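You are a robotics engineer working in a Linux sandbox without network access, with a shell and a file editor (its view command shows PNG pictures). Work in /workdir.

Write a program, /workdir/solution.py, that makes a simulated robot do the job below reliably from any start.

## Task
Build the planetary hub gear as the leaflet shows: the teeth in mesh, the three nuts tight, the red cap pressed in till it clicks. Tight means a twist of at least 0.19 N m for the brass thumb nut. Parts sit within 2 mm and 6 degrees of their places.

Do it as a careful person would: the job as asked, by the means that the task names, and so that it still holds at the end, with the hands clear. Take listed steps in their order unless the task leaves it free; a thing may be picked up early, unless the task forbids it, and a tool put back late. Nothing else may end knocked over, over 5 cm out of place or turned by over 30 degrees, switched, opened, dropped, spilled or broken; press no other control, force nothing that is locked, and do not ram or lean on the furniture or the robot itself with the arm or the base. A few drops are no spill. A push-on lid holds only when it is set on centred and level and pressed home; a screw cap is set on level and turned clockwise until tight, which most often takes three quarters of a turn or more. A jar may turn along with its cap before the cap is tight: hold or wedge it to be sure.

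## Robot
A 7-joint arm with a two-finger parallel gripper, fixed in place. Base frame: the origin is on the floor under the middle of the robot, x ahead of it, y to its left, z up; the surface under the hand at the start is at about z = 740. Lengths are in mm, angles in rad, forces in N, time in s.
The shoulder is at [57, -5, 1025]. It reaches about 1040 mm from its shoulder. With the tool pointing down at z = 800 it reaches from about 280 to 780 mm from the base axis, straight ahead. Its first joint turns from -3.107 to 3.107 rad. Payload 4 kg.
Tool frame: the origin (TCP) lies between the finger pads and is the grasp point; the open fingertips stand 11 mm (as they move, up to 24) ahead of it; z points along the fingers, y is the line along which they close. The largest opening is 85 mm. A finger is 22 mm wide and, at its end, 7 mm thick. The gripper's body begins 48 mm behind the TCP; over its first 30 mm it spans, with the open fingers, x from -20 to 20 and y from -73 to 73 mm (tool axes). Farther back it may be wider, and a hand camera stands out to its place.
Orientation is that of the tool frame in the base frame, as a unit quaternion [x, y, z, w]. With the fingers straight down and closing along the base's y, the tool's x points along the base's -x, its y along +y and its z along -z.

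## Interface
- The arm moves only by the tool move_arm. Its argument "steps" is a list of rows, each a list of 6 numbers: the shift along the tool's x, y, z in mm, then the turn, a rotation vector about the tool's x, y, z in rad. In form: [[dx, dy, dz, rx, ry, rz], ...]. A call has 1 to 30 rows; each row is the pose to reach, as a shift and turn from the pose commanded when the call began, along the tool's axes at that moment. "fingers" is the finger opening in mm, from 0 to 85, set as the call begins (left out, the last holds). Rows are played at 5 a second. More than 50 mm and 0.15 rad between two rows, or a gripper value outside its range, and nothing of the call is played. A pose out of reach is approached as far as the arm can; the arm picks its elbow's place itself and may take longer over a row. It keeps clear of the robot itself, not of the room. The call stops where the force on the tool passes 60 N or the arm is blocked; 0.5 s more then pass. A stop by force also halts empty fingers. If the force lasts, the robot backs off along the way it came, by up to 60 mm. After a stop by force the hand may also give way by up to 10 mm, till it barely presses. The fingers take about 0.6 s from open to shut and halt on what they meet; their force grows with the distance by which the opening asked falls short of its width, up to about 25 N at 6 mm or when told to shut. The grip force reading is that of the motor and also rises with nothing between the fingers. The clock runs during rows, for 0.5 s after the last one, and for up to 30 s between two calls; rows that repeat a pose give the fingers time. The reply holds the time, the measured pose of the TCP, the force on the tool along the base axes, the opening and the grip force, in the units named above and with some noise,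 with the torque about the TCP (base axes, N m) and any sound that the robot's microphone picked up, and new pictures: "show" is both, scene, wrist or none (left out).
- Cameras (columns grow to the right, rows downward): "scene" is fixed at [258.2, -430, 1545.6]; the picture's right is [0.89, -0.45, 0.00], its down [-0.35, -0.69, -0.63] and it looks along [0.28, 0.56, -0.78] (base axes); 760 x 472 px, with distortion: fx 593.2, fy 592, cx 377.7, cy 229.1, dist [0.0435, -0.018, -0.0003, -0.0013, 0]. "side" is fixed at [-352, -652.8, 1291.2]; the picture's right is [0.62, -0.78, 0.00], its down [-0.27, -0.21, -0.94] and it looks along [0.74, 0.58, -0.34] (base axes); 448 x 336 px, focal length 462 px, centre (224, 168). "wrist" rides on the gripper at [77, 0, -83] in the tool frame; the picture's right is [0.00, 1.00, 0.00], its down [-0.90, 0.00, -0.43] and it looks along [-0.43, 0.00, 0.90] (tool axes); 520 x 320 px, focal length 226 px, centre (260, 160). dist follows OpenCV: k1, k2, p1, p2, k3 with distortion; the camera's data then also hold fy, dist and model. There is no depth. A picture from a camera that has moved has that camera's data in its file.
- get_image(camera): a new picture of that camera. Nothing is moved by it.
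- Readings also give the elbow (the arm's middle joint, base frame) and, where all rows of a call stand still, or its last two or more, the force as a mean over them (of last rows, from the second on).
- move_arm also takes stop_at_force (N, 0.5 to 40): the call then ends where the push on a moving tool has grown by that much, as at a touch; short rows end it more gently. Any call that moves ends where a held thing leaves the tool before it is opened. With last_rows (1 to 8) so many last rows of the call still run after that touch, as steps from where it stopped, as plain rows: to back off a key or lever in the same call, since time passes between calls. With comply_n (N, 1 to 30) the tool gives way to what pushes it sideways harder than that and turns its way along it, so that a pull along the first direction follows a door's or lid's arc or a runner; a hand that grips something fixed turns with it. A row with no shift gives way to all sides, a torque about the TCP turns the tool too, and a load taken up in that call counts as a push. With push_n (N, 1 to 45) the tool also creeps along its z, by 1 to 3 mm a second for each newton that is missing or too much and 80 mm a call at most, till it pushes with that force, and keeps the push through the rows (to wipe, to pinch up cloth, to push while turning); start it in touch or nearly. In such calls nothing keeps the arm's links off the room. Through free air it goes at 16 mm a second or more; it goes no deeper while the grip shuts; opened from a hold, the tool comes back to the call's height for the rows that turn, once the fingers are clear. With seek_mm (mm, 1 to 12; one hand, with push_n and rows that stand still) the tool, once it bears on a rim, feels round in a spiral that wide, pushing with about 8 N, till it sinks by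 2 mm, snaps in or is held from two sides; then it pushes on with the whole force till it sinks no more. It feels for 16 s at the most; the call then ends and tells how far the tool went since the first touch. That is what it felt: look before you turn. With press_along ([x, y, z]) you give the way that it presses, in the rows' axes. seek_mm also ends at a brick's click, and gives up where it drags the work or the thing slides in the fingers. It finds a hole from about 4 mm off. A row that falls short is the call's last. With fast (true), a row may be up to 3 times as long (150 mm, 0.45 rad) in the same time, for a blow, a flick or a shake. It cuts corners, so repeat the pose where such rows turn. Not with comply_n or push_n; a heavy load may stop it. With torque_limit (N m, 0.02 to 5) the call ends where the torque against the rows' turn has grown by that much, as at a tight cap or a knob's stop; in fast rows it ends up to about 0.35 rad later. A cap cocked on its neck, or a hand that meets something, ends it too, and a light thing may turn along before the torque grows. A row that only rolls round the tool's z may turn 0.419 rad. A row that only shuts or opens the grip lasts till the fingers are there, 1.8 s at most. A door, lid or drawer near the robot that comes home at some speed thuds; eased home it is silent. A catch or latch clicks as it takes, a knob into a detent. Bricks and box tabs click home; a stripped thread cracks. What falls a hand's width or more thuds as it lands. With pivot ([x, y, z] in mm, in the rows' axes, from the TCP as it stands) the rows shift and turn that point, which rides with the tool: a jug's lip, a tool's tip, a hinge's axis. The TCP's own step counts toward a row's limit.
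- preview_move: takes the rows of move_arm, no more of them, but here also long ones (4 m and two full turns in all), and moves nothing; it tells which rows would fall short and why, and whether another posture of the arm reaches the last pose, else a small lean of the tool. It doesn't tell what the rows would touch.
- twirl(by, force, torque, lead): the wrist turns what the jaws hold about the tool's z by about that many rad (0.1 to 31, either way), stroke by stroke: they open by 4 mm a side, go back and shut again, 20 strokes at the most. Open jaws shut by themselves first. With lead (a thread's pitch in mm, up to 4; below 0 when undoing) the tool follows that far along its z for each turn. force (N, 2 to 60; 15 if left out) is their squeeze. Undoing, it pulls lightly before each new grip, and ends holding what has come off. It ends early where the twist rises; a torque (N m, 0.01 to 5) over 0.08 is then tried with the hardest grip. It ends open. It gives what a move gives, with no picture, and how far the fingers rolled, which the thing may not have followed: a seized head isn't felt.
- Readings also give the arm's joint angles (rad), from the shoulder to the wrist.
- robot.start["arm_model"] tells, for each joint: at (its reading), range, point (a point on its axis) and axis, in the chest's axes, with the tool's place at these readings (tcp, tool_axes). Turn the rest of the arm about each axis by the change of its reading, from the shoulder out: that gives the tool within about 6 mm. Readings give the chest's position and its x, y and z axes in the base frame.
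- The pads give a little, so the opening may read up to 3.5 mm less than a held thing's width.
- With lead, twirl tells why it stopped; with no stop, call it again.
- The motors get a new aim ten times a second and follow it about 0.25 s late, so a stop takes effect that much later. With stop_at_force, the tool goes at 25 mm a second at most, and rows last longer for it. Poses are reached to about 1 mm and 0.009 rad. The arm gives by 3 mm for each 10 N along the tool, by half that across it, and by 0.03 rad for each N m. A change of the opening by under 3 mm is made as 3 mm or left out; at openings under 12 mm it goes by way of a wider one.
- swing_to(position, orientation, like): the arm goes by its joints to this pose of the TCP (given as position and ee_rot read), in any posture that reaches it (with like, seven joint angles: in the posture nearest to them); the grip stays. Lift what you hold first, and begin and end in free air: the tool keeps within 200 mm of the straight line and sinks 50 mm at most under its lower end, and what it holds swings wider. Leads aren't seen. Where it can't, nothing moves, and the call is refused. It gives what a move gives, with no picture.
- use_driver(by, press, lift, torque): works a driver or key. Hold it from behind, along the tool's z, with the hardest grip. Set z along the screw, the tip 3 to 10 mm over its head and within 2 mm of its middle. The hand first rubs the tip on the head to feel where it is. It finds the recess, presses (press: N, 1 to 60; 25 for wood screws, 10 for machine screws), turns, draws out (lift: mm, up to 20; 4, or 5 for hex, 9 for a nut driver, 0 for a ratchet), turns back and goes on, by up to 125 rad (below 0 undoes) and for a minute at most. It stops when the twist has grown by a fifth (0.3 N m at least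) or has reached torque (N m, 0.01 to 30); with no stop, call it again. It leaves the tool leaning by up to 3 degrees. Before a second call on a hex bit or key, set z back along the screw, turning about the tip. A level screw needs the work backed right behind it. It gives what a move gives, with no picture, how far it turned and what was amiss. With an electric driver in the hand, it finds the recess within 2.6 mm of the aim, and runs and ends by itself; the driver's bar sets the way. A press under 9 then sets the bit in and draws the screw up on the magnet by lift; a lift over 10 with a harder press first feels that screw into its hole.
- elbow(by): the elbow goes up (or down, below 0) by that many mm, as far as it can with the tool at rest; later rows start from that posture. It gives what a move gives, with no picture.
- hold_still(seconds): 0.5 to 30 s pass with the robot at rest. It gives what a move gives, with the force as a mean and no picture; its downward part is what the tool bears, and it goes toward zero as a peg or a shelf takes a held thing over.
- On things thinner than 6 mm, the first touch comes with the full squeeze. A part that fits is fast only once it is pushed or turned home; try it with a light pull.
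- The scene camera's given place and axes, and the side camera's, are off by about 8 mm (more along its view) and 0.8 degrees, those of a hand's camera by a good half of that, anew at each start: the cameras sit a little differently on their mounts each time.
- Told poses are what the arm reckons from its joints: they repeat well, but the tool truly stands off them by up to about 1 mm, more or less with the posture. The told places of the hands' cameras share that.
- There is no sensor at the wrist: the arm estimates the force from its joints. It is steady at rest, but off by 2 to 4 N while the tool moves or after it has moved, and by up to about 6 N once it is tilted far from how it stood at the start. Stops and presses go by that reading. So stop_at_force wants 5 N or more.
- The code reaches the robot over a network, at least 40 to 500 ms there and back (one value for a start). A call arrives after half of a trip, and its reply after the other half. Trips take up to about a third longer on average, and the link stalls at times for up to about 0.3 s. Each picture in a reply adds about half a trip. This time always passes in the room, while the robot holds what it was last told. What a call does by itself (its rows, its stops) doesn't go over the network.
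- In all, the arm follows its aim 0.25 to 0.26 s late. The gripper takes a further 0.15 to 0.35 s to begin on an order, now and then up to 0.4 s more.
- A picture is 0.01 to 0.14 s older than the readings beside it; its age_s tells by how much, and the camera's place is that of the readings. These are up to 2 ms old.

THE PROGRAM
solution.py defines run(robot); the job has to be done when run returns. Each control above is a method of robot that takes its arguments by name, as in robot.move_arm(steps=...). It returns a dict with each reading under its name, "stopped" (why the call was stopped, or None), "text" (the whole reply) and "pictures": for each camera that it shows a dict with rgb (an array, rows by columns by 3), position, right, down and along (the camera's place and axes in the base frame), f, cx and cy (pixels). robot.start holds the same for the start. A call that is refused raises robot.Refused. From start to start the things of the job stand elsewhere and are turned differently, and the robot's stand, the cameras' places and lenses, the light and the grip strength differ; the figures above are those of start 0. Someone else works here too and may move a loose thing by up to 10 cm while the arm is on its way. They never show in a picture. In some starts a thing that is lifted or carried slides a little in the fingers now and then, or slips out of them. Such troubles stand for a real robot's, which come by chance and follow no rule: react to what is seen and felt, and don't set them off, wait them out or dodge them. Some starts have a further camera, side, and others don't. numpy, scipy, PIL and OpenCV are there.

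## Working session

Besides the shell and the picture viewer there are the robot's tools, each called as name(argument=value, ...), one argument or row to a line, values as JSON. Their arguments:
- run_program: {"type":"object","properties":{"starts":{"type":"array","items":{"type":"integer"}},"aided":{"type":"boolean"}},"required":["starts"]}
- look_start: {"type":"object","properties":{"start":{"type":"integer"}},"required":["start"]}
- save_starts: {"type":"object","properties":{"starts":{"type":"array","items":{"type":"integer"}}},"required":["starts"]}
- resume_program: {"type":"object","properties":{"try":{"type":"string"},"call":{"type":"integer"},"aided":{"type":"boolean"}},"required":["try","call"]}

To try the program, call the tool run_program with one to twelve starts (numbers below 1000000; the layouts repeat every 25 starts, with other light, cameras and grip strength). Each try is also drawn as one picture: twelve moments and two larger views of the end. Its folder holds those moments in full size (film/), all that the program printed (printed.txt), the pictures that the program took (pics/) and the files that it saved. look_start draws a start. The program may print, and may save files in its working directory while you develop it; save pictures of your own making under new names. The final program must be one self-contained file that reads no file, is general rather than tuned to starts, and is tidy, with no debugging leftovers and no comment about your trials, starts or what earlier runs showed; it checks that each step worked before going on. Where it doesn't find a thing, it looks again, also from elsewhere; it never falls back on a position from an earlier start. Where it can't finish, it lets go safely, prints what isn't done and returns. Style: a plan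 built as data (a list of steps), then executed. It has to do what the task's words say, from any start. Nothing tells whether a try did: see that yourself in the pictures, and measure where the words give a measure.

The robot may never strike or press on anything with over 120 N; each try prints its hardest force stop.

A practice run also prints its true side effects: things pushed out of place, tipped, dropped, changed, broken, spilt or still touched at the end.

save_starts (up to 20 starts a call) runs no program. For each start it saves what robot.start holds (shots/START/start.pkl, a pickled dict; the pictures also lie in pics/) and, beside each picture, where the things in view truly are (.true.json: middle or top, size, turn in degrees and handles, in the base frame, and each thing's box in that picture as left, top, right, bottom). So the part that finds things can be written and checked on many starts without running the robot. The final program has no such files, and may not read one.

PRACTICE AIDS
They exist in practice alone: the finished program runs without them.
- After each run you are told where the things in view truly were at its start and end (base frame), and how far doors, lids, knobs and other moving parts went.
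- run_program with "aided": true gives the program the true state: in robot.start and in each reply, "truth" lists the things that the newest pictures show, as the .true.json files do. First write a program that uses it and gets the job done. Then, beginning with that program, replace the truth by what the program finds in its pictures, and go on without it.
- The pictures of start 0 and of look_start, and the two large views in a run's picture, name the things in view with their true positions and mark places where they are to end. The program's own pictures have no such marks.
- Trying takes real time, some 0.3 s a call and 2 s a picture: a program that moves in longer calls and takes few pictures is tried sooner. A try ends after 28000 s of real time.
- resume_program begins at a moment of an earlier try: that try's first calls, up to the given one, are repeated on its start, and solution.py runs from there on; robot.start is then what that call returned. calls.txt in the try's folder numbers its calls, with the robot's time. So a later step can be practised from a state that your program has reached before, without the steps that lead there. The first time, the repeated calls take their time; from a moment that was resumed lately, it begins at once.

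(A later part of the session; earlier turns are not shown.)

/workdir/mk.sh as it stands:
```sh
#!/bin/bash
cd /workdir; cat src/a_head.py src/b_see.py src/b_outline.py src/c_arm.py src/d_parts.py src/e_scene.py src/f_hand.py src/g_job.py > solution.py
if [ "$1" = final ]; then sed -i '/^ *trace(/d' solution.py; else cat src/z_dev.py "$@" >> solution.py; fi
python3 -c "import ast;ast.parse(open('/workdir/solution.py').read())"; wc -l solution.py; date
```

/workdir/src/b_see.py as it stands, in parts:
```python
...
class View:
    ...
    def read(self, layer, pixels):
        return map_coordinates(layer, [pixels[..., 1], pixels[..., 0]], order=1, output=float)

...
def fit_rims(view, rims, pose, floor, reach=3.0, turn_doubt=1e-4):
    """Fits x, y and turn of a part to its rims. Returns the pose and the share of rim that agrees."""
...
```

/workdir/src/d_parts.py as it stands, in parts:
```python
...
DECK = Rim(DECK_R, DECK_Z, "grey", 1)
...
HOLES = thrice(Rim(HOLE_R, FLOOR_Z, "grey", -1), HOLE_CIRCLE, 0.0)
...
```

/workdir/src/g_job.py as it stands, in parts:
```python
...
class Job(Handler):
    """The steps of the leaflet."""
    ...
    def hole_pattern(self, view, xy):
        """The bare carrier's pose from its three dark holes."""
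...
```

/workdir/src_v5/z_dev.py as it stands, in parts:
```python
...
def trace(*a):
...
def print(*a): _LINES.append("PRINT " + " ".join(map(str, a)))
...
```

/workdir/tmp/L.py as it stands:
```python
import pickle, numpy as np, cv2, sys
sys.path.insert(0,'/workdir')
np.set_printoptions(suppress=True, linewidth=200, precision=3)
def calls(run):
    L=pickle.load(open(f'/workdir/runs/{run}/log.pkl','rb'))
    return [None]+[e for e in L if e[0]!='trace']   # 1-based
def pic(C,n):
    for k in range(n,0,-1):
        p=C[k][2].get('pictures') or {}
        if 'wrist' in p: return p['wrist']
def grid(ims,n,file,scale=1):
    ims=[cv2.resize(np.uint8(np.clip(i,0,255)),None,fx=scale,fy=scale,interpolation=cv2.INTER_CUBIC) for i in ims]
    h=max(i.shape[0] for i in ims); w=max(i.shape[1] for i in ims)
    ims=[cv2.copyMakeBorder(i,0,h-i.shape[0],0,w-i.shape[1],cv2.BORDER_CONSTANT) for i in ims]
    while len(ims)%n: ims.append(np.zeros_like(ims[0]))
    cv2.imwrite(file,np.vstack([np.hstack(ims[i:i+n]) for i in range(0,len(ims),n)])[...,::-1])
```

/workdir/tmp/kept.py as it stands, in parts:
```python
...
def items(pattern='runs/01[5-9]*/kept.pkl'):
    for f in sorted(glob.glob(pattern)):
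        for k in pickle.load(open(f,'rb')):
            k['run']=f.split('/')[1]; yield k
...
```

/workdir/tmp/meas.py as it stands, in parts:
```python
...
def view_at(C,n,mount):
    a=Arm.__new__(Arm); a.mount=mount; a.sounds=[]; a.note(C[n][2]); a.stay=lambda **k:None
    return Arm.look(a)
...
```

run_program(
  starts=[25,26,27,29,30,33,50,52],
  aided=true,
)

```text
start 25: the program ran to its end; ended at 461 s after 231 calls; force stops 0; side effects: none; picture: runs/022_start25/film.png
truly, at the start (base frame, mm): planet carrier middle [511.0, 132.0, 768.0], turned -166.0 degrees; black ring gear middle [698.0, 246.0, 749.0], turned 121.0 degrees; planet pin middle [528.0, 345.0, 766.0], turned -94.0 degrees; planet gear middle [641.0, -91.0, 752.0], turned 18.0 degrees; planet pin middle [526.0, 301.0, 766.0], turned -94.0 degrees; planet gear middle [396.0, -101.0, 752.0], turned 76.0 degrees; planet pin middle [523.0, 258.0, 766.0], turned -94.0 degrees; planet gear middle [749.0, 79.0, 752.0], turned -56.0 degrees; bronze thrust washer middle [552.0, -5.0, 756.0], turned -97.0 degrees; bronze thrust washer middle [547.0, -51.0, 756.0], turned -97.0 degrees; bronze thrust washer middle [541.0, -96.0, 756.0], turned -97.0 degrees; bronze thrust washer middle [535.0, -142.0, 756.0], turned -97.0 degrees; sun gear middle [460.0, -47.0, 752.0], turned -65.0 degrees; blue carrier cover middle [538.0, 534.0, 749.0], turned 93.0 degrees; brass thumb nut middle [366.0, 42.0, 751.0], turned -156.0 degrees; brass thumb nut middle [611.0, -243.0, 751.0], turned -176.0 degrees
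truly, at the end (base frame, mm): 
[] 0 troubles [231] CRASH Traceback (most recent call last): |   File "solution.py", line 1942

start 26: the program ran to its end; ended at 446 s after 244 calls; force stops 0; side effects: none; picture: runs/022_start26/film.png
truly, at the start (base frame, mm): planet carrier middle [658.0, 232.0, 768.0], turned 34.0 degrees; black ring gear middle [721.0, 420.0, 749.0], turned -90.0 degrees; planet pin middle [545.0, 467.0, 766.0], turned -76.0 degrees; planet gear middle [656.0, -33.0, 752.0], turned 15.0 degrees; planet pin middle [556.0, 424.0, 766.0], turned -76.0 degrees; planet gear middle [592.0, 45.0, 752.0], turned -96.0 degrees; planet pin middle [567.0, 382.0, 766.0], turned -76.0 degrees; planet gear middle [758.0, -23.0, 752.0], turned 170.0 degrees; bronze thrust washer middle [525.0, 86.0, 756.0], turned -90.0 degrees; bronze thrust washer middle [525.0, 40.0, 756.0], turned -90.0 degrees; bronze thrust washer middle [525.0, -6.0, 756.0], turned -90.0 degrees; bronze thrust washer middle [525.0, -52.0, 756.0], turned -90.0 degrees; sun gear middle [688.0, 58.0, 752.0], turned 153.0 degrees; blue carrier cover middle [544.0, 623.0, 749.0], turned -58.0 degrees; brass thumb nut middle [488.0, 218.0, 751.0], turned 48.0 degrees; brass thumb nut middle [421.0, 136.0, 751.0], turned -109.0 degrees
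truly, at the end (base frame, mm): planet carrier middle [658.0, 232.0, 768.0], turned 34.0 degrees; black ring gear middle [721.0, 420.0, 749.0], turned -90.0 degrees; planet pin middle [545.0, 467.0, 766.0], turned -76.0 degrees; planet gear middle [656.0, -33.0, 752.0], turned 15.0 degrees; planet pin middle [556.0, 424.0, 766.0], turned -76.0 degrees; planet gear middle [592.0, 45.0, 752.0], turned -96.0 degrees; planet pin middle [567.0, 382.0, 766.0], turned -76.0 degrees; planet gear middle [758.0, -23.0, 752.0], turned 170.0 degrees; bronze thrust washer middle [388.0, 219.0, 741.0], turned 58.0 degrees; bronze thrust washer middle [525.0, 40.0, 756.0], turned -90.0 degrees; bronze thrust washer middle [525.0, -6.0, 756.0], turned -90.0 degrees; bronze thrust washer middle [525.0, -52.0, 756.0], turned -90.0 degrees; sun gear middle [688.0, 58.0, 752.0], turned 153.0 degrees; blue carrier cover middle [544.0, 623.0, 749.0], turned -58.0 degrees; brass thumb nut middle [488.0, 218.0, 751.0], turned 48.0 degrees; brass thumb nut middle [421.0, 136.0, 751.0], turned -109.0 degrees
[] 0 troubles [240] PINCH {'lean': 0.3, 'press': 28, 'close': 0.0, 'back': 1.0, 'turn': 0.0, '

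start 27: the program ran to its end; ended at 404 s after 242 calls; force stops 0; side effects: none; picture: runs/022_start27/film.png
truly, at the start (base frame, mm): planet carrier middle [454.0, 164.0, 768.0], turned 16.0 degrees; black ring gear middle [740.0, 342.0, 749.0], turned 128.0 degrees; planet pin middle [556.0, 394.0, 766.0], turned -119.0 degrees; planet gear middle [761.0, -45.0, 752.0], turned -129.0 degrees; planet pin middle [534.0, 355.0, 766.0], turned -119.0 degrees; planet gear middle [646.0, 78.0, 752.0], turned -174.0 degrees; planet pin middle [513.0, 317.0, 766.0], turned -119.0 degrees; planet gear middle [678.0, -159.0, 752.0], turned -177.0 degrees; bronze thrust washer middle [609.0, 9.0, 756.0], turned -100.0 degrees; bronze thrust washer middle [601.0, -36.0, 756.0], turned -100.0 degrees; bronze thrust washer middle [592.0, -82.0, 756.0], turned -100.0 degrees; bronze thrust washer middle [584.0, -127.0, 756.0], turned -100.0 degrees; sun gear middle [723.0, 159.0, 752.0], turned -146.0 degrees; blue carrier cover middle [693.0, 539.0, 749.0], turned 86.0 degrees; brass thumb nut middle [521.0, -76.0, 751.0], turned 81.0 degrees; brass thumb nut middle [514.0, -139.0, 751.0], turned -96.0 degrees
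truly, at the end (base frame, mm): planet carrier middle [454.0, 164.0, 768.0], turned 16.0 degrees; black ring gear middle [740.0, 342.0, 749.0], turned 128.0 degrees; planet gear middle [761.0, -45.0, 752.0], turned -129.0 degrees; planet pin middle [534.0, 355.0, 766.0], turned -119.0 degrees; planet gear middle [646.0, 78.0, 752.0], turned -174.0 degrees; planet pin middle [513.0, 317.0, 766.0], turned -119.0 degrees; planet gear middle [678.0, -159.0, 752.0], turned -177.0 degrees; bronze thrust washer middle [503.0, 18.0, 741.0], turned 129.0 degrees; bronze thrust washer middle [601.0, -36.0, 756.0], turned -100.0 degrees; bronze thrust washer middle [592.0, -82.0, 756.0], turned -100.0 degrees; bronze thrust washer middle [584.0, -127.0, 756.0], turned -100.0 degrees; sun gear middle [723.0, 159.0, 752.0], turned -146.0 degrees; blue carrier cover middle [693.0, 539.0, 749.0], turned 86.0 degrees; brass thumb nut middle [521.0, -76.0, 751.0], turned 81.0 degrees; brass thumb nut middle [514.0, -139.0, 751.0], turned -96.0 degrees; brass thumb nut middle [622.0, -229.0, 751.0], turned 175.0 degrees
[] 0 troubles [238] PINCH {'lean': 0.45, 'press': 14, 'close': 22.8, 'back': 3.0, 'turn': 0.8,

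start 29: the program ran to its end; ended at 409 s after 224 calls; force stops 0; side effects: none; picture: runs/022_start29/film.png
truly, at the start (base frame, mm): planet carrier middle [602.0, 274.0, 768.0], turned -88.0 degrees; black ring gear middle [645.0, 515.0, 749.0], turned 91.0 degrees; planet pin middle [489.0, 507.0, 766.0], turned -61.0 degrees; planet gear middle [334.0, 81.0, 752.0], turned -107.0 degrees; planet pin middle [511.0, 468.0, 766.0], turned -61.0 degrees; planet gear middle [631.0, 401.0, 752.0], turned -179.0 degrees; planet pin middle [532.0, 430.0, 766.0], turned -61.0 degrees; planet gear middle [755.0, 0.0, 752.0], turned 126.0 degrees; bronze thrust washer middle [520.0, 156.0, 756.0], turned -84.0 degrees; bronze thrust washer middle [525.0, 110.0, 756.0], turned -84.0 degrees; bronze thrust washer middle [529.0, 65.0, 756.0], turned -84.0 degrees; bronze thrust washer middle [533.0, 19.0, 756.0], turned -84.0 degrees; sun gear middle [607.0, 13.0, 752.0], turned 59.0 degrees; blue carrier cover middle [703.0, 678.0, 749.0], turned -160.0 degrees; brass thumb nut middle [715.0, -71.0, 751.0], turned -41.0 degrees; brass thumb nut middle [452.0, 23.0, 751.0], turned -10.0 degrees
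truly, at the end (base frame, mm): planet carrier middle [602.0, 274.0, 768.0], turned -88.0 degrees; black ring gear middle [645.0, 515.0, 749.0], turned 91.0 degrees; planet pin middle [489.0, 507.0, 766.0], turned -61.0 degrees; planet gear middle [334.0, 81.0, 752.0], turned -107.0 degrees; planet pin middle [511.0, 468.0, 766.0], turned -61.0 degrees; planet gear middle [631.0, 401.0, 752.0], turned -179.0 degrees; planet pin middle [532.0, 430.0, 766.0], turned -61.0 degrees; planet gear middle [755.0, 0.0, 752.0], turned 126.0 degrees; bronze thrust washer middle [426.0, 152.0, 741.0], turned -159.0 degrees; bronze thrust washer middle [525.0, 110.0, 756.0], turned -84.0 degrees; bronze thrust washer middle [529.0, 65.0, 756.0], turned -84.0 degrees; bronze thrust washer middle [533.0, 19.0, 756.0], turned -84.0 degrees; sun gear middle [607.0, 13.0, 752.0], turned 59.0 degrees; blue carrier cover middle [703.0, 678.0, 749.0], turned -160.0 degrees; brass thumb nut middle [715.0, -71.0, 751.0], turned -41.0 degrees; brass thumb nut middle [452.0, 23.0, 751.0], turned -10.0 degrees
[] 0 troubles [220] PINCH {'lean': 0.3, 'press': 14, 'close': 22.8, 'back': 1.0, 'turn': 0.8,

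start 30: the program ran to its end; ended at 216 s after 120 calls; force stops 0; side effects: none; picture: runs/022_start30/film.png
truly, at the start (base frame, mm): planet carrier middle [609.0, 121.0, 768.0], turned 83.0 degrees; black ring gear middle [647.0, 284.0, 749.0], turned -90.0 degrees; planet pin middle [425.0, 270.0, 766.0], turned -56.0 degrees; planet gear middle [643.0, -66.0, 752.0], turned -157.0 degrees; planet pin middle [450.0, 233.0, 766.0], turned -56.0 degrees; planet gear middle [463.0, 68.0, 752.0], turned 84.0 degrees; planet pin middle [474.0, 197.0, 766.0], turned -56.0 degrees; planet gear middle [391.0, -215.0, 752.0], turned -2.0 degrees; bronze thrust washer middle [469.0, -10.0, 756.0], turned -95.0 degrees; bronze thrust washer middle [465.0, -56.0, 756.0], turned -95.0 degrees; bronze thrust washer middle [461.0, -102.0, 756.0], turned -95.0 degrees; bronze thrust washer middle [457.0, -148.0, 756.0], turned -95.0 degrees; sun gear middle [821.0, -143.0, 752.0], turned 110.0 degrees; blue carrier cover middle [755.0, 435.0, 749.0], turned -42.0 degrees; brass thumb nut middle [619.0, -125.0, 751.0], turned -159.0 degrees; brass thumb nut middle [736.0, -170.0, 751.0], turned -74.0 degrees
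truly, at the end (base frame, mm): 
[] 0 troubles [120] CRASH Traceback (most recent call last): |   File "solution.py", line 1942

start 33: the program ran to its end; ended at 230 s after 124 calls; force stops 0; side effects: none; picture: runs/022_start33/film.png
truly, at the start (base frame, mm): planet carrier middle [582.0, 243.0, 768.0], turned -92.0 degrees; black ring gear middle [677.0, 430.0, 749.0], turned 1.0 degrees; planet pin middle [406.0, 408.0, 766.0], turned -57.0 degrees; planet gear middle [649.0, -68.0, 752.0], turned 155.0 degrees; planet pin middle [429.0, 371.0, 766.0], turned -57.0 degrees; planet gear middle [652.0, 41.0, 752.0], turned -148.0 degrees; planet pin middle [453.0, 334.0, 766.0], turned -57.0 degrees; planet gear middle [777.0, 25.0, 752.0], turned -171.0 degrees; bronze thrust washer middle [572.0, 121.0, 756.0], turned -103.0 degrees; bronze thrust washer middle [562.0, 76.0, 756.0], turned -103.0 degrees; bronze thrust washer middle [551.0, 32.0, 756.0], turned -103.0 degrees; bronze thrust washer middle [541.0, -13.0, 756.0], turned -103.0 degrees; sun gear middle [650.0, -182.0, 752.0], turned -10.0 degrees; blue carrier cover middle [404.0, 519.0, 749.0], turned -73.0 degrees; brass thumb nut middle [745.0, 206.0, 751.0], turned -161.0 degrees; brass thumb nut middle [441.0, 232.0, 751.0], turned -36.0 degrees
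truly, at the end (base frame, mm): 
[] 0 troubles [124] CRASH Traceback (most recent call last): |   File "solution.py", line 1942

start 50: the program ran to its end; ended at 61 s after 36 calls; force stops 0; side effects: none; picture: runs/022_start50/film.png
truly, at the start (base frame, mm): planet carrier middle [511.0, 132.0, 768.0], turned -166.0 degrees; black ring gear middle [698.0, 246.0, 749.0], turned 121.0 degrees; planet pin middle [528.0, 345.0, 766.0], turned -94.0 degrees; planet gear middle [641.0, -91.0, 752.0], turned 18.0 degrees; planet pin middle [526.0, 301.0, 766.0], turned -94.0 degrees; planet gear middle [396.0, -101.0, 752.0], turned 76.0 degrees; planet pin middle [523.0, 258.0, 766.0], turned -94.0 degrees; planet gear middle [749.0, 79.0, 752.0], turned -56.0 degrees; bronze thrust washer middle [552.0, -5.0, 756.0], turned -97.0 degrees; bronze thrust washer middle [547.0, -51.0, 756.0], turned -97.0 degrees; bronze thrust washer middle [541.0, -96.0, 756.0], turned -97.0 degrees; bronze thrust washer middle [535.0, -142.0, 756.0], turned -97.0 degrees; sun gear middle [460.0, -47.0, 752.0], turned -65.0 degrees; blue carrier cover middle [538.0, 534.0, 749.0], turned 93.0 degrees; brass thumb nut middle [366.0, 42.0, 751.0], turned -156.0 degrees; brass thumb nut middle [611.0, -243.0, 751.0], turned -176.0 degrees
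truly, at the end (base frame, mm): planet carrier middle [511.0, 132.0, 768.0], turned -166.0 degrees; black ring gear middle [698.0, 246.0, 749.0], turned 121.0 degrees; planet pin middle [528.0, 345.0, 766.0], turned -94.0 degrees; planet gear middle [641.0, -91.0, 752.0], turned 18.0 degrees; planet pin middle [526.0, 301.0, 766.0], turned -94.0 degrees; planet gear middle [396.0, -101.0, 752.0], turned 76.0 degrees; planet pin middle [523.0, 258.0, 766.0], turned -94.0 degrees; planet gear middle [749.0, 79.0, 752.0], turned -56.0 degrees; bronze thrust washer middle [552.0, -5.0, 756.0], turned -97.0 degrees; bronze thrust washer middle [547.0, -51.0, 756.0], turned -97.0 degrees; bronze thrust washer middle [541.0, -96.0, 756.0], turned -97.0 degrees; bronze thrust washer middle [535.0, -142.0, 756.0], turned -97.0 degrees; sun gear middle [460.0, -47.0, 752.0], turned -65.0 degrees; blue carrier cover middle [538.0, 534.0, 749.0], turned 93.0 degrees; brass thumb nut middle [366.0, 42.0, 751.0], turned -156.0 degrees; brass thumb nut middle [611.0, -243.0, 751.0], turned -176.0 degrees
[] 0 troubles [36] CRASH Traceback (most recent call last): |   File "solution.py", line 1942,

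start 52: the program ran to its end; ended at 433 s after 249 calls; force stops 0; side effects: none; picture: runs/022_start52/film.png
truly, at the start (base frame, mm): planet carrier middle [454.0, 164.0, 768.0], turned 16.0 degrees; black ring gear middle [740.0, 343.0, 749.0], turned 128.0 degrees; planet pin middle [556.0, 394.0, 766.0], turned -119.0 degrees; planet gear middle [761.0, -44.0, 752.0], turned -129.0 degrees; planet pin middle [534.0, 356.0, 766.0], turned -119.0 degrees; planet gear middle [646.0, 78.0, 752.0], turned -174.0 degrees; planet pin middle [513.0, 317.0, 766.0], turned -119.0 degrees; planet gear middle [678.0, -159.0, 752.0], turned -177.0 degrees; bronze thrust washer middle [609.0, 9.0, 756.0], turned -100.0 degrees; bronze thrust washer middle [601.0, -36.0, 756.0], turned -100.0 degrees; bronze thrust washer middle [592.0, -81.0, 756.0], turned -100.0 degrees; bronze thrust washer middle [584.0, -127.0, 756.0], turned -100.0 degrees; sun gear middle [723.0, 159.0, 752.0], turned -146.0 degrees; blue carrier cover middle [693.0, 540.0, 749.0], turned 86.0 degrees; brass thumb nut middle [521.0, -76.0, 751.0], turned 81.0 degrees; brass thumb nut middle [514.0, -139.0, 751.0], turned -96.0 degrees
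truly, at the end (base frame, mm): planet carrier middle [454.0, 164.0, 768.0], turned 16.0 degrees; black ring gear middle [740.0, 343.0, 749.0], turned 128.0 degrees; planet pin middle [556.0, 394.0, 766.0], turned -119.0 degrees; planet gear middle [761.0, -44.0, 752.0], turned -129.0 degrees; planet pin middle [534.0, 356.0, 766.0], turned -119.0 degrees; planet gear middle [646.0, 78.0, 752.0], turned -174.0 degrees; planet pin middle [513.0, 317.0, 766.0], turned -119.0 degrees; planet gear middle [678.0, -159.0, 752.0], turned -177.0 degrees; bronze thrust washer middle [609.0, 9.0, 756.0], turned -100.0 degrees; bronze thrust washer middle [496.0, 36.0, 741.0], turned -74.0 degrees; bronze thrust washer middle [592.0, -81.0, 756.0], turned -100.0 degrees; bronze thrust washer middle [584.0, -127.0, 756.0], turned -100.0 degrees; sun gear middle [723.0, 159.0, 752.0], turned -146.0 degrees; blue carrier cover middle [693.0, 540.0, 749.0], turned 86.0 degrees; brass thumb nut middle [521.0, -76.0, 751.0], turned 81.0 degrees; brass thumb nut middle [514.0, -139.0, 751.0], turned -96.0 degrees
[] 0 troubles [245] PINCH {'lean': 0.45, 'press': 14, 'close': 0.0, 'back': 3.0, 'turn': 0.0,
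```

```bash
cd /workdir; for s in 25 30 33 50; do tail -1 runs/022_start$s/trace.txt | rev | cut -c1-330 | rev; done; cat > tmp/p6.py <<'E'
import glob,numpy as np
from collections import defaultdict
R=[]
for f in sorted(glob.glob('runs/022*/trace.txt')):
    for l in open(f):
        if 'PINCH' in l: d=eval(l.split('PINCH ')[1]); d['run']=f[14:16]; R.append(d)
for d in R: d['got']=d['g1']>23.5 and d['g2']>23.5; d['ok']=d['got'] and d['up']>5 and d['lost'] is None
def tab(*keys):
    T=defaultdict(list)
    for d in R: T[tuple(d[k] for k in keys)].append(d)
    print(keys,{k:f"{sum(d['ok'] for d in v)}/{sum(d['got'] for d in v)}/{len(v)}" for k,v in sorted(T.items())})
for d in R: d['r']=int(d['rel']//5)*5
for k in ('lean','press','close','back','turn','r','run'): tab(k)
tab('close','press'); tab('close','lean'); tab('close','back')
print([(d['lost'],d['close'],d['g1'],d['g2'],d['gf']) for d in R if d['got'] and not d['ok']])
print([(d['g1'],d['g3'],d['gf'],d['tilt']) for d in R if d['ok']][:30])
E
python3 tmp/p6.py
```

```text
('lean',) {(0.3,): '31/42/51', (0.45,): '13/29/48'}
('press',) {(14,): '17/30/45', (28,): '27/41/54'}
('close',) {(0.0,): '23/37/49', (22.8,): '21/34/50'}
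('back',) {(1.0,): '31/44/51', (3.0,): '13/27/48'}
('turn',) {(0.0,): '28/31/46', (0.8,): '16/40/53'}
('r',) {(0,): '0/0/2', (5,): '0/2/10', (10,): '14/25/34', (15,): '29/42/47', (20,): '1/1/2', (25,): '0/1/4'}
('run',) {('25',): '11/14/15', ('26',): '7/12/18', ('27',): '7/12/18', ('29',): '3/8/18', ('30',): '4/5/6', ('33',): '5/6/6', ('52',): '7/14/18'}
('close', 'press') {(0.0, 14): '10/15/22', (0.0, 28): '13/22/27', (22.8, 14): '7/15/23', (22.8, 28): '14/19/27'}
('close', 'lean') {(0.0, 0.3): '14/19/24', (0.0, 0.45): '9/18/25', (22.8, 0.3): '17/23/27', (22.8, 0.45): '4/11/23'}
('close', 'back') {(0.0, 1.0): '17/25/26', (0.0, 3.0): '6/12/23', (22.8, 1.0): '14/19/25', (22.8, 3.0): '7/15/25'}
[(1.9, 22.8, 24.9, 24.9, 18.6), (7.2, 22.8, 24.9, 24.9, 16.7), (2.7, 0.0, 24.9, 24.9, 25.1), (9.1, 0.0, 24.8, 24.8, 21.5), (1.0, 22.8, 25.9, 24.8, 4.3), (5.8, 0.0, 24.8, 24.8, 21.9), (None, 22.8, 25.5, 24.1, 2.9), (5.2, 0.0, 25.2, 24.8, 21.6), (3.4, 22.8, 24.8, 27.6, 20.0), (5.8, 0.0, 24.5, 24.5, 36.3), (9.7, 0.0, 24.8, 24.8, 35.6), (8.1, 22.8, 24.8, 24.8, 20.3), (4.9, 22.8, 24.8, 24.8, 20.9), (1.3, 0.0, 24.9, 24.9, 38.3), (1.5, 0.0, 24.9, 24.9, 37.4), (8.7, 22.8, 24.9, 24.9, 18.3), (11.0, 0.0, 24.9, 24.9, 37.6), (11.6, 22.8, 24.9, 24.9, 17.3), (3.0, 0.0, 24.8, 24.8, 20.2), (2.3, 0.0, 24.7, 24.7, 16.5), (3.6, 22.8, 24.8, 23.7, 17.8), (8.5, 22.8, 24.8, 24.8, 17.3), (10.1, 22.8, 24.8, 24.8, 17.6), (6.3, 0.0, 24.8, 24.8, 37.5), (1.8, 22.8, 24.8, 29.1, 17.5), (6.1, 0.0, 24.8, 24.8, 36.1), (1.5, 0.0, 24.8, 24.8, 37.6)]
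[(24.9, 24.9, 21.6, 0), (24.9, 24.9, 24.4, 0), (24.9, 24.9, 24.5, 0), (24.9, 24.9, 17.4, 0), (24.9, 24.9, 16.7, 0), (24.9, 24.9, 22.4, 0), (24.9, 24.9, 24.7, 0), (24.9, 24.9, 18.9, 0), (24.9, 24.9, 24.6, 0), (24.9, 24.9, 21.9, 0), (24.9, 24.9, 17.6, 180), (24.8, 24.8, 21.9, 0), (24.8, 24.8, 21.7, 0), (26.3, 24.8, 5.0, 0), (24.8, 24.8, 21.9, 3), (24.8, 24.8, 3.3, 0), (25.2, 24.8, 3.8, 0), (24.8, 24.8, 21.5, 0), (24.8, 24.8, 35.9, 0), (24.8, 24.8, 31.3, 0), (24.8, 24.8, 29.1, 1), (24.8, 24.8, 19.1, 1), (24.8, 24.8, 20.5, 0), (24.8, 24.8, 21.0, 0), (24.8, 24.8, 20.6, 0), (24.9, 24.9, 36.9, 0), (24.9, 24.9, 18.2, 0), (24.9, 24.9, 37.0, 180), (24.8, 24.8, 19.3, 0), (24.8, 24.8, 19.4, 0)]bash: rev: command not found
bash: rev: command not found
bash: rev: command not found
bash: rev: command not found
bash: rev: command not found
bash: rev: command not found
bash: rev: command not found
bash: rev: command not found
```

```bash
cd /workdir; for s in 25 30 33 50; do tail -1 runs/022_start$s/trace.txt | python3 -c "import sys;print(sys.stdin.read()[-330:])"; done; cat >> tmp/p6.py <<'E'
R=[d for d in R if d['turn']==0]; print(); tab('lean','back'); tab('press')
E
python3 tmp/p6.py | tail -2;  sed -i "s/R=\[d for d in R if d\['turn'\]==0\]/R=[d for d in R if d['turn']>0]/" tmp/p6.py; python3 tmp/p6.py | tail -2
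```

```text
n run |     _run(_Spy(robot)) |     ~~~~^^^^^^^^^^^^^ |   File "solution.py", line 1970, in _run |     true, tilt, wyaw = where(xy) |                        ~~~~~^^^^ |   File "solution.py", line 1959, in where |     t = min(t, key=lambda x: norm(np.array(x["centre"][:2]) - xy)) | ValueError: min() iterable argument is empty | 

n run |     _run(_Spy(robot)) |     ~~~~^^^^^^^^^^^^^ |   File "solution.py", line 1970, in _run |     true, tilt, wyaw = where(xy) |                        ~~~~~^^^^ |   File "solution.py", line 1959, in where |     t = min(t, key=lambda x: norm(np.array(x["centre"][:2]) - xy)) | ValueError: min() iterable argument is empty | 

n run |     _run(_Spy(robot)) |     ~~~~^^^^^^^^^^^^^ |   File "solution.py", line 1970, in _run |     true, tilt, wyaw = where(xy) |                        ~~~~~^^^^ |   File "solution.py", line 1959, in where |     t = min(t, key=lambda x: norm(np.array(x["centre"][:2]) - xy)) | ValueError: min() iterable argument is empty | 

n |     job.place_carrier(0) |     ~~~~~~~~~~~~~~~~~^^^ |   File "solution.py", line 1634, in place_carrier |     self.calibrate(xy) |     ~~~~~~~~~~~~~~^^^^ |   File "solution.py", line 1439, in calibrate |     raise Trouble("the views of the carrier do not agree") | <run_path>.Trouble: the views of the carrier do not agree | 

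('lean', 'back') {(0.3, 1.0): '11/13/15', (0.3, 3.0): '8/8/11', (0.45, 1.0): '8/8/11', (0.45, 3.0): '1/2/9'}
('press',) {(14,): '12/13/22', (28,): '16/18/24'}
('lean', 'back') {(0.3, 1.0): '9/13/13', (0.3, 3.0): '3/8/12', (0.45, 1.0): '3/10/12', (0.45, 3.0): '1/9/16'}
('press',) {(14,): '5/17/23', (28,): '11/23/30'}
```

```bash
cd /workdir; cut -c1-200 runs/022_start50/trace.txt | head; head -12 runs/021_start50/trace.txt | cut -c1-200; grep -c "do not agree" runs/02[01]*/trace.txt | grep -v ":0"; cat > tmp/q1.py <<'E'
from L import *
C=calls('022_start50')
for k in range(1,len(C)):
    r=C[k][2]
    t=[x for x in r.get('truth') or [] if x['name'].endswith('planet carrier')]
    if 'wrist' in (r.get('pictures') or {}): print(k,r['position'],t and (t[0]['centre'],t[0]['yaw']))
grid([C[k][2]['pictures']['wrist']['rgb'] for k in range(20,len(C)) if 'wrist' in (C[k][2].get('pictures') or {})],3,'tmp/a.png')
E
PYTHONPATH=$PYTHONPATH:tmp python3 tmp/q1.py | tail -8
```

```text
[21] stock carrier2.4@506,134
[36] CRASH Traceback (most recent call last): |   File "solution.py", line 1942, in run |     _run(_Spy(robot)) |     ~~~~^^^^^^^^^^^^^ |   File "solution.py", line 1954, in _run |     job.place_carri
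[0] STEP find the carrier t 0.0 cpu 0.3
[21] stock carrier2.4@506,134
[36] TROUBLE the views of the carrier do not agree
PRINT While trying to find the carrier: the views of the carrier do not agree
[37] STEP find the carrier t 62.8 cpu 1.7
[58] stock carrier2.4@506,135
[75] touched -0.3
[75] calib [  0.207   1.688  -5.607   0.003  -0.001  -0.003 510.36  131.731   0.775  -0.17    0.049] 739.7 0.084 [3.14 4.33 0.06]
[75] stock sun2.6@460,-47 nut2.4@365,42 planet2.1@395,-101 sun1.2@526,-80 washer2.2@546,-51 washer2.1@552,-5 washer2.1@540,-96 nut2.3@611,-243 washer2.1@534,-142 cap2.0@757,-102 planet2.3@640,-91 sun1
[75] STEP lay the ring gear on the carrier t 128.6 cpu 5.6
[77] measure ring [697.32 245.94   0.02] [ 9.3 -5.8] 1.0 0.85
[80] grip ring [  0.16 -55.8   15.87] 12.3 43.3 [1.9, 1.1, 1.1] 0.0 0.0 0.0
runs/021_start50/trace.txt:2
runs/021_start51/trace.txt:2
21 [694.6, -128.6, 957.4] ([511.0, 132.0, 768.0], -166.0)
23 [467.4, 122.9, 830.4] ([511.0, 132.0, 768.0], -166.0)
25 [465.0, 178.8, 864.4] ([511.0, 132.0, 768.0], -166.0)
27 [499.7, 63.4, 863.7] ([511.0, 132.0, 768.0], -166.0)
29 [520.2, 101.0, 830.3] ([511.0, 132.0, 768.0], -166.0)
31 [513.8, 120.3, 904.2] ([511.0, 132.0, 768.0], -166.0)
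34 [508.2, 139.1, 904.4] ([511.0, 132.0, 768.0], -166.0)
36 [503.0, 158.1, 829.9] ([511.0, 132.0, 768.0], -166.0)
```

View /workdir/tmp/a.png

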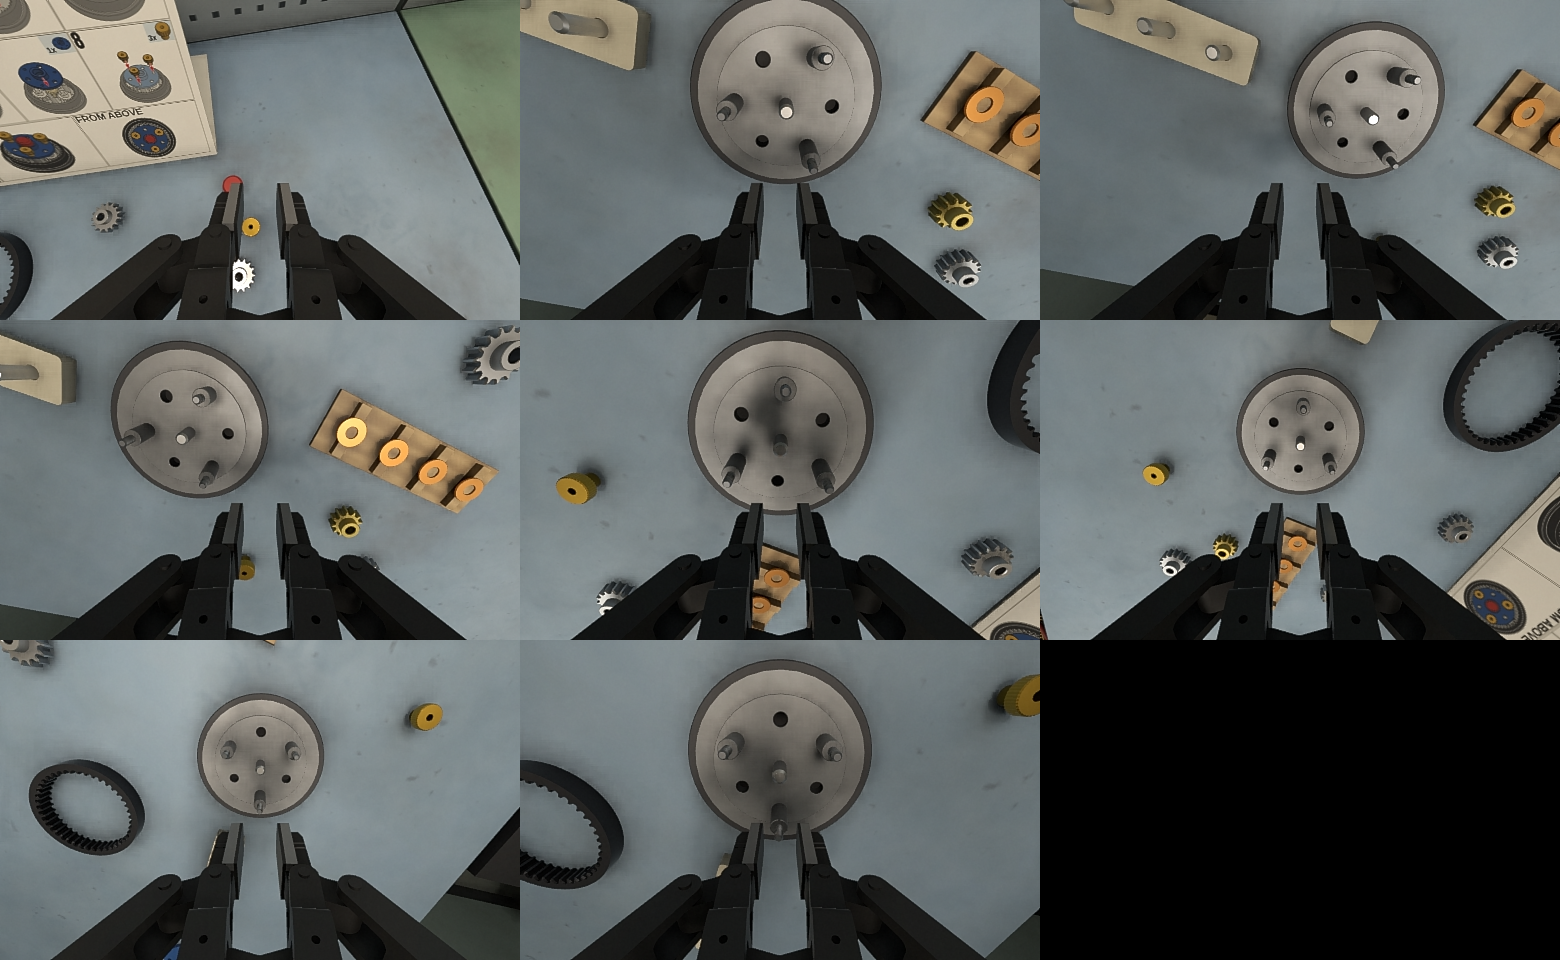

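```bash
cd /workdir; ./mk.sh >/dev/null; cat tmp/meas.py | head -30; cat > tmp/q2.py <<'E'
from meas import *
for run in ('022_start50','021_start51'):
    C=calls(run); ids=[k for k in range(22,38) if 'wrist' in (C[k][2].get('pictures') or {})][:7]
    t=[x for x in C[ids[0]][2]['truth'] if x['name'].endswith('planet carrier')][0]
    job=Job.__new__(Job); job.floor=740.0; xy=np.array(t['centre'][:2],float)+[-4,2]
    for k in ids:
        v=view_at(C,k,np.zeros(6)); g=job.hole_pattern(v,xy)
        p,sh=fit_rims(v,HOLES+[DECK],g,740.0,2.0,0.1); print(k,g.round(2),p.round(3),round(sh,2))
E
PYTHONPATH=$PYTHONPATH:tmp python3 tmp/q2.py; grep -h " calib " runs/02[012]*/trace.txt | python3 -c "
import sys
print(sorted(float(l.split()[-1].strip(']')) if l.split()[-1]!=']' else float(l.split()[-2]) for l in sys.stdin))"
```

```text
from L import *
import glob,re
import solution as S
from solution import *
from builtins import print
def view_at(C,n,mount):
    a=Arm.__new__(Arm); a.mount=mount; a.sounds=[]; a.note(C[n][2]); a.stay=lambda **k:None
    return Arm.look(a)
def calib(run):
    ls=[l for l in open(f'runs/{run}/trace.txt') if ' calib ' in l]
    if not ls: return None
    v=ls[-1][ls[-1].index('calib')+5:].replace('[',' ').replace(']',' ').split()
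    return np.array(list(map(float,v[:6]))),next((x for x in map(float,v[8:][::-1]) if 736<x<744),739.8)
def measures(name,pat='runs/0[12][05-9]_*/trace.txt'):
    for f in sorted(glob.glob(pat)):
        run=f.split('/')[1]
        if run<'015': continue
        try: c=calib(run)
        except Exception: c=None
        if not c: continue
        C=None
        for l in open(f):
            m=re.match(r'\[(\d+)\] measure (\w+) \[(.*?)\] \[(.*?)\] (\S+) (\S+)',l)
            if not m or m[2]!=name: continue
            C=C or calls(run); n=int(m[1]); p=np.array(m[3].split(),float); d=np.array(m[4].split(),float)
            T=[t for t in C[n][2].get('truth') or [] if t['name'].endswith(S._NAMES[name])]
            g=p[:2]-d
            t=min(T,key=lambda t:norm(np.array(t['centre'][:2])-g)) if T else None
            yield dict(run=run,n=n,view=view_at(C,n,c[0]),floor=c[1],guess=g,share=float(m[5]),truth=t)
[0.0, 0.0, 0.0, 0.0, 0.0, 0.0, 0.0, 0.0, 0.0, 0.0, 0.0, 0.0, 0.0, 0.0, 0.0, 0.0, 0.0, 0.0, 0.0, 0.0, 0.0, 0.01, 0.01, 0.01, 0.02, 0.02, 0.02, 0.04, 0.05, 0.06, 0.09]Traceback (most recent call last):
  File "/workdir/tmp/q2.py", line 3, in <module>
    C=calls(run); ids=[k for k in range(22,38) if 'wrist' in (C[k][2].get('pictures') or {})][:7]
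                                                              ~^^^
IndexError: list index out of range
```

```bash
cd /workdir; sed -i 's/range(22,38)/range(22,min(40,len(C)))/' tmp/q2.py; PYTHONPATH=$PYTHONPATH:tmp python3 tmp/q2.py; grep -h " calib " runs/02[012]*/trace.txt | cut -c1-170 | awk '{print}' | head -32
```

```text
23 [508.   132.     0.74] [510.413 134.016   0.748] 0.41
25 [508.   133.     0.74] [509.344 132.97    0.771] 0.19
27 [510.   131.     0.77] [513.018 130.997   0.813] 0.41
29 [510.   131.     0.74] [508.077 132.668   0.713] 0.44
31 [510.   131.     0.74] [510.534 131.804   0.772] 0.55
34 [510.   132.     0.77] [510.02  131.723   0.771] 0.59
36 [510.   131.     0.77] [508.453 129.603   0.774] 0.32
23 [655.   229.     0.04] [655.835 230.162   0.017] 0.42
25 [655.   229.     0.04] [655.979 227.77    0.033] 0.34
27 [656.   227.     0.07] [657.521 227.902   0.101] 0.43
29 [661.   229.     0.07] [659.272 231.208   0.047] 0.39
31 [662.   228.     0.07] [661.633 230.41    0.069] 0.26
34 [654.   234.     0.04] [654.606 232.602   0.071] 0.22
36 [655.   232.     0.11] [654.146 230.025   0.136] 0.47
[37] calib [  2.523  -2.338   6.421   0.002   0.002   0.003 510.99  131.721   0.773  -0.154   0.15 ] 739.7 0.079 [6.17 7.21 0.01]
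[38] calib [ -0.089  -1.414  -2.852  -0.002  -0.002  -0.009 658.096 231.239   0.072  -0.526   0.315] 739.5 0.088 [3.18 3.08 0.  ]
[36] calib [  0.248   2.292  -1.794  -0.004   0.007   0.001 454.82  164.6     1.848  -0.535   0.453] 739.8 0.075 [6.53 5.73 0.  ]
[36] calib [  0.521   4.043  -1.38    0.006   0.002   0.011 602.444 274.204   0.038  -0.14    0.199] 740.1 0.078 [4.99 5.2  0.01]
[36] calib [  0.244   4.96    4.247  -0.004   0.015   0.003 609.262 120.876   0.929   0.      0.029] 739.8 0.075 [11.49 11.48  0.  ]
[36] calib [ -1.55    6.021   6.386  -0.004   0.012  -0.011 581.212 242.918   2.054  -0.376   0.181] 740.8 0.077 [12.11 13.99  0.  ]
[36] calib [  1.679   0.433   3.541   0.006   0.      0.005 575.18  103.45    0.059  -0.625   0.37 ] 739.6 0.097 [3.65 3.77 0.  ]
[36] calib [ -1.899   0.246   3.847   0.001   0.002   0.004 465.624 317.975   1.939  -0.278   0.224] 739.7 0.109 [3.22 3.1  0.  ]
[36] calib [ -0.387   0.836   2.18    0.004  -0.011   0.001 473.806 314.669   0.222   0.042   0.135] 739.7 0.072 [4.75 4.36 0.  ]
[36] calib [  3.918   1.788   6.806  -0.008  -0.003  -0.004 469.495 219.562   0.345  -0.297   0.231] 739.8 0.079 [10.28 10.23  0.  ]
[36] calib [ -1.38   -1.145  -2.482  -0.002  -0.003  -0.    689.55  291.508   1.195  -0.329   0.172] 738.9 0.085 [4.33 3.28 0.  ]
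[36] calib [  0.832   2.961   1.503   0.008   0.007  -0.003 697.617 154.376   0.814  -0.558   0.326] 740.0 0.088 [5.53 3.77 0.01]
[75] calib [  0.207   1.688  -5.607   0.003  -0.001  -0.003 510.36  131.731   0.775  -0.17    0.049] 739.7 0.084 [3.14 4.33 0.06]
[75] calib [ -1.434  -1.223  -7.944  -0.003  -0.006  -0.003 658.172 231.734   0.07   -0.075   0.097] 739.8 0.074 [7.13 6.2  0.09]
[38] calib [  4.636  -4.542   4.099   0.008   0.005   0.007 454.517 163.9     1.845  -0.385   0.291] 740.1 0.092 [11.9  16.23  0.05]
[38] calib [  0.386  -1.468   5.78   -0.002  -0.006  -0.005 662.057 237.349   1.201  -0.386   0.258] 739.9 0.078 [1.99 4.33 0.02]
[38] calib [  2.81   -1.291   0.612  -0.      0.      0.001 602.454 274.583   0.037  -0.734   0.382] 739.8 0.09 [4.73 4.81 0.  ]
[38] calib [ -1.902  -0.143  -1.967  -0.006   0.003   0.006 608.94  119.932   0.927  -0.147   0.157] 739.6 0.077 [2.19 2.75 0.  ]
[38] calib [ -1.497  -2.032   3.68   -0.005  -0.01    0.001 611.615 188.17    0.081  -0.158   0.203] 739.6 0.079 [7.46 5.46 0.  ]
[38] calib [ -2.361  -0.888   1.968  -0.009  -0.001  -0.001 663.313 339.066  -0.002  -0.338   0.265] 739.9 0.072 [4.45 5.71 0.  ]
[38] calib [  2.2    -1.037  -0.218   0.     -0.006  -0.004 582.164 242.431   2.05   -0.184   0.047] 739.7 0.076 [1.77 2.64 0.  ]
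[38] calib [  0.875   3.387   7.555   0.007  -0.004  -0.007 575.461 103.582   0.062  -0.382   0.322] 739.8 0.076 [5.42 8.49 0.02]
[38] calib [ -1.175   0.652   1.506  -0.001   0.005   0.005 591.241 172.233   0.516  -0.282   0.249] 739.9 0.089 [2.36 2.47 0.  ]
[38] calib [ -2.11    3.305  -1.874   0.003  -0.007   0.001 690.1   291.575   1.194  -0.163   0.238] 739.2 0.077 [6.62 7.61 0.  ]
[38] calib [  2.206  -1.683   6.644   0.006   0.004   0.001 510.957 131.749   0.776  -0.16    0.11 ] 739.7 0.071 [5.4  8.04 0.04]
[38] calib [  0.454  -0.779  -2.53    0.001  -0.005  -0.005 658.012 231.23    0.067  -0.519   0.286] 739.4 0.083 [2.95 2.96 0.  ]
[38] calib [  0.23    2.092  -1.753  -0.005   0.007   0.003 454.809 164.549   1.845  -0.525   0.379] 740.0 0.093 [6.5  5.74 0.  ]
[38] calib [  0.526   3.635  -1.078   0.004   0.002   0.013 602.409 273.986   0.037  -0.168   0.077] 740.1 0.073 [5.37 5.43 0.  ]
[38] calib [  0.38    5.614   4.176  -0.001   0.014   0.    609.169 120.776   0.931   0.004   0.062] 739.9 0.073 [11.57 11.53  0.  ]
[38] calib [ -0.968   5.446   6.347  -0.006   0.008  -0.007 581.202 242.947   2.05   -0.372   0.219] 740.6 0.093 [11.88 14.29  0.  ]
[38] calib [  4.533  -4.598   3.779   0.007   0.005   0.008 454.518 163.927   1.845  -0.386   0.337] 740.2 0.084 [11.95 15.85  0.02]
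```

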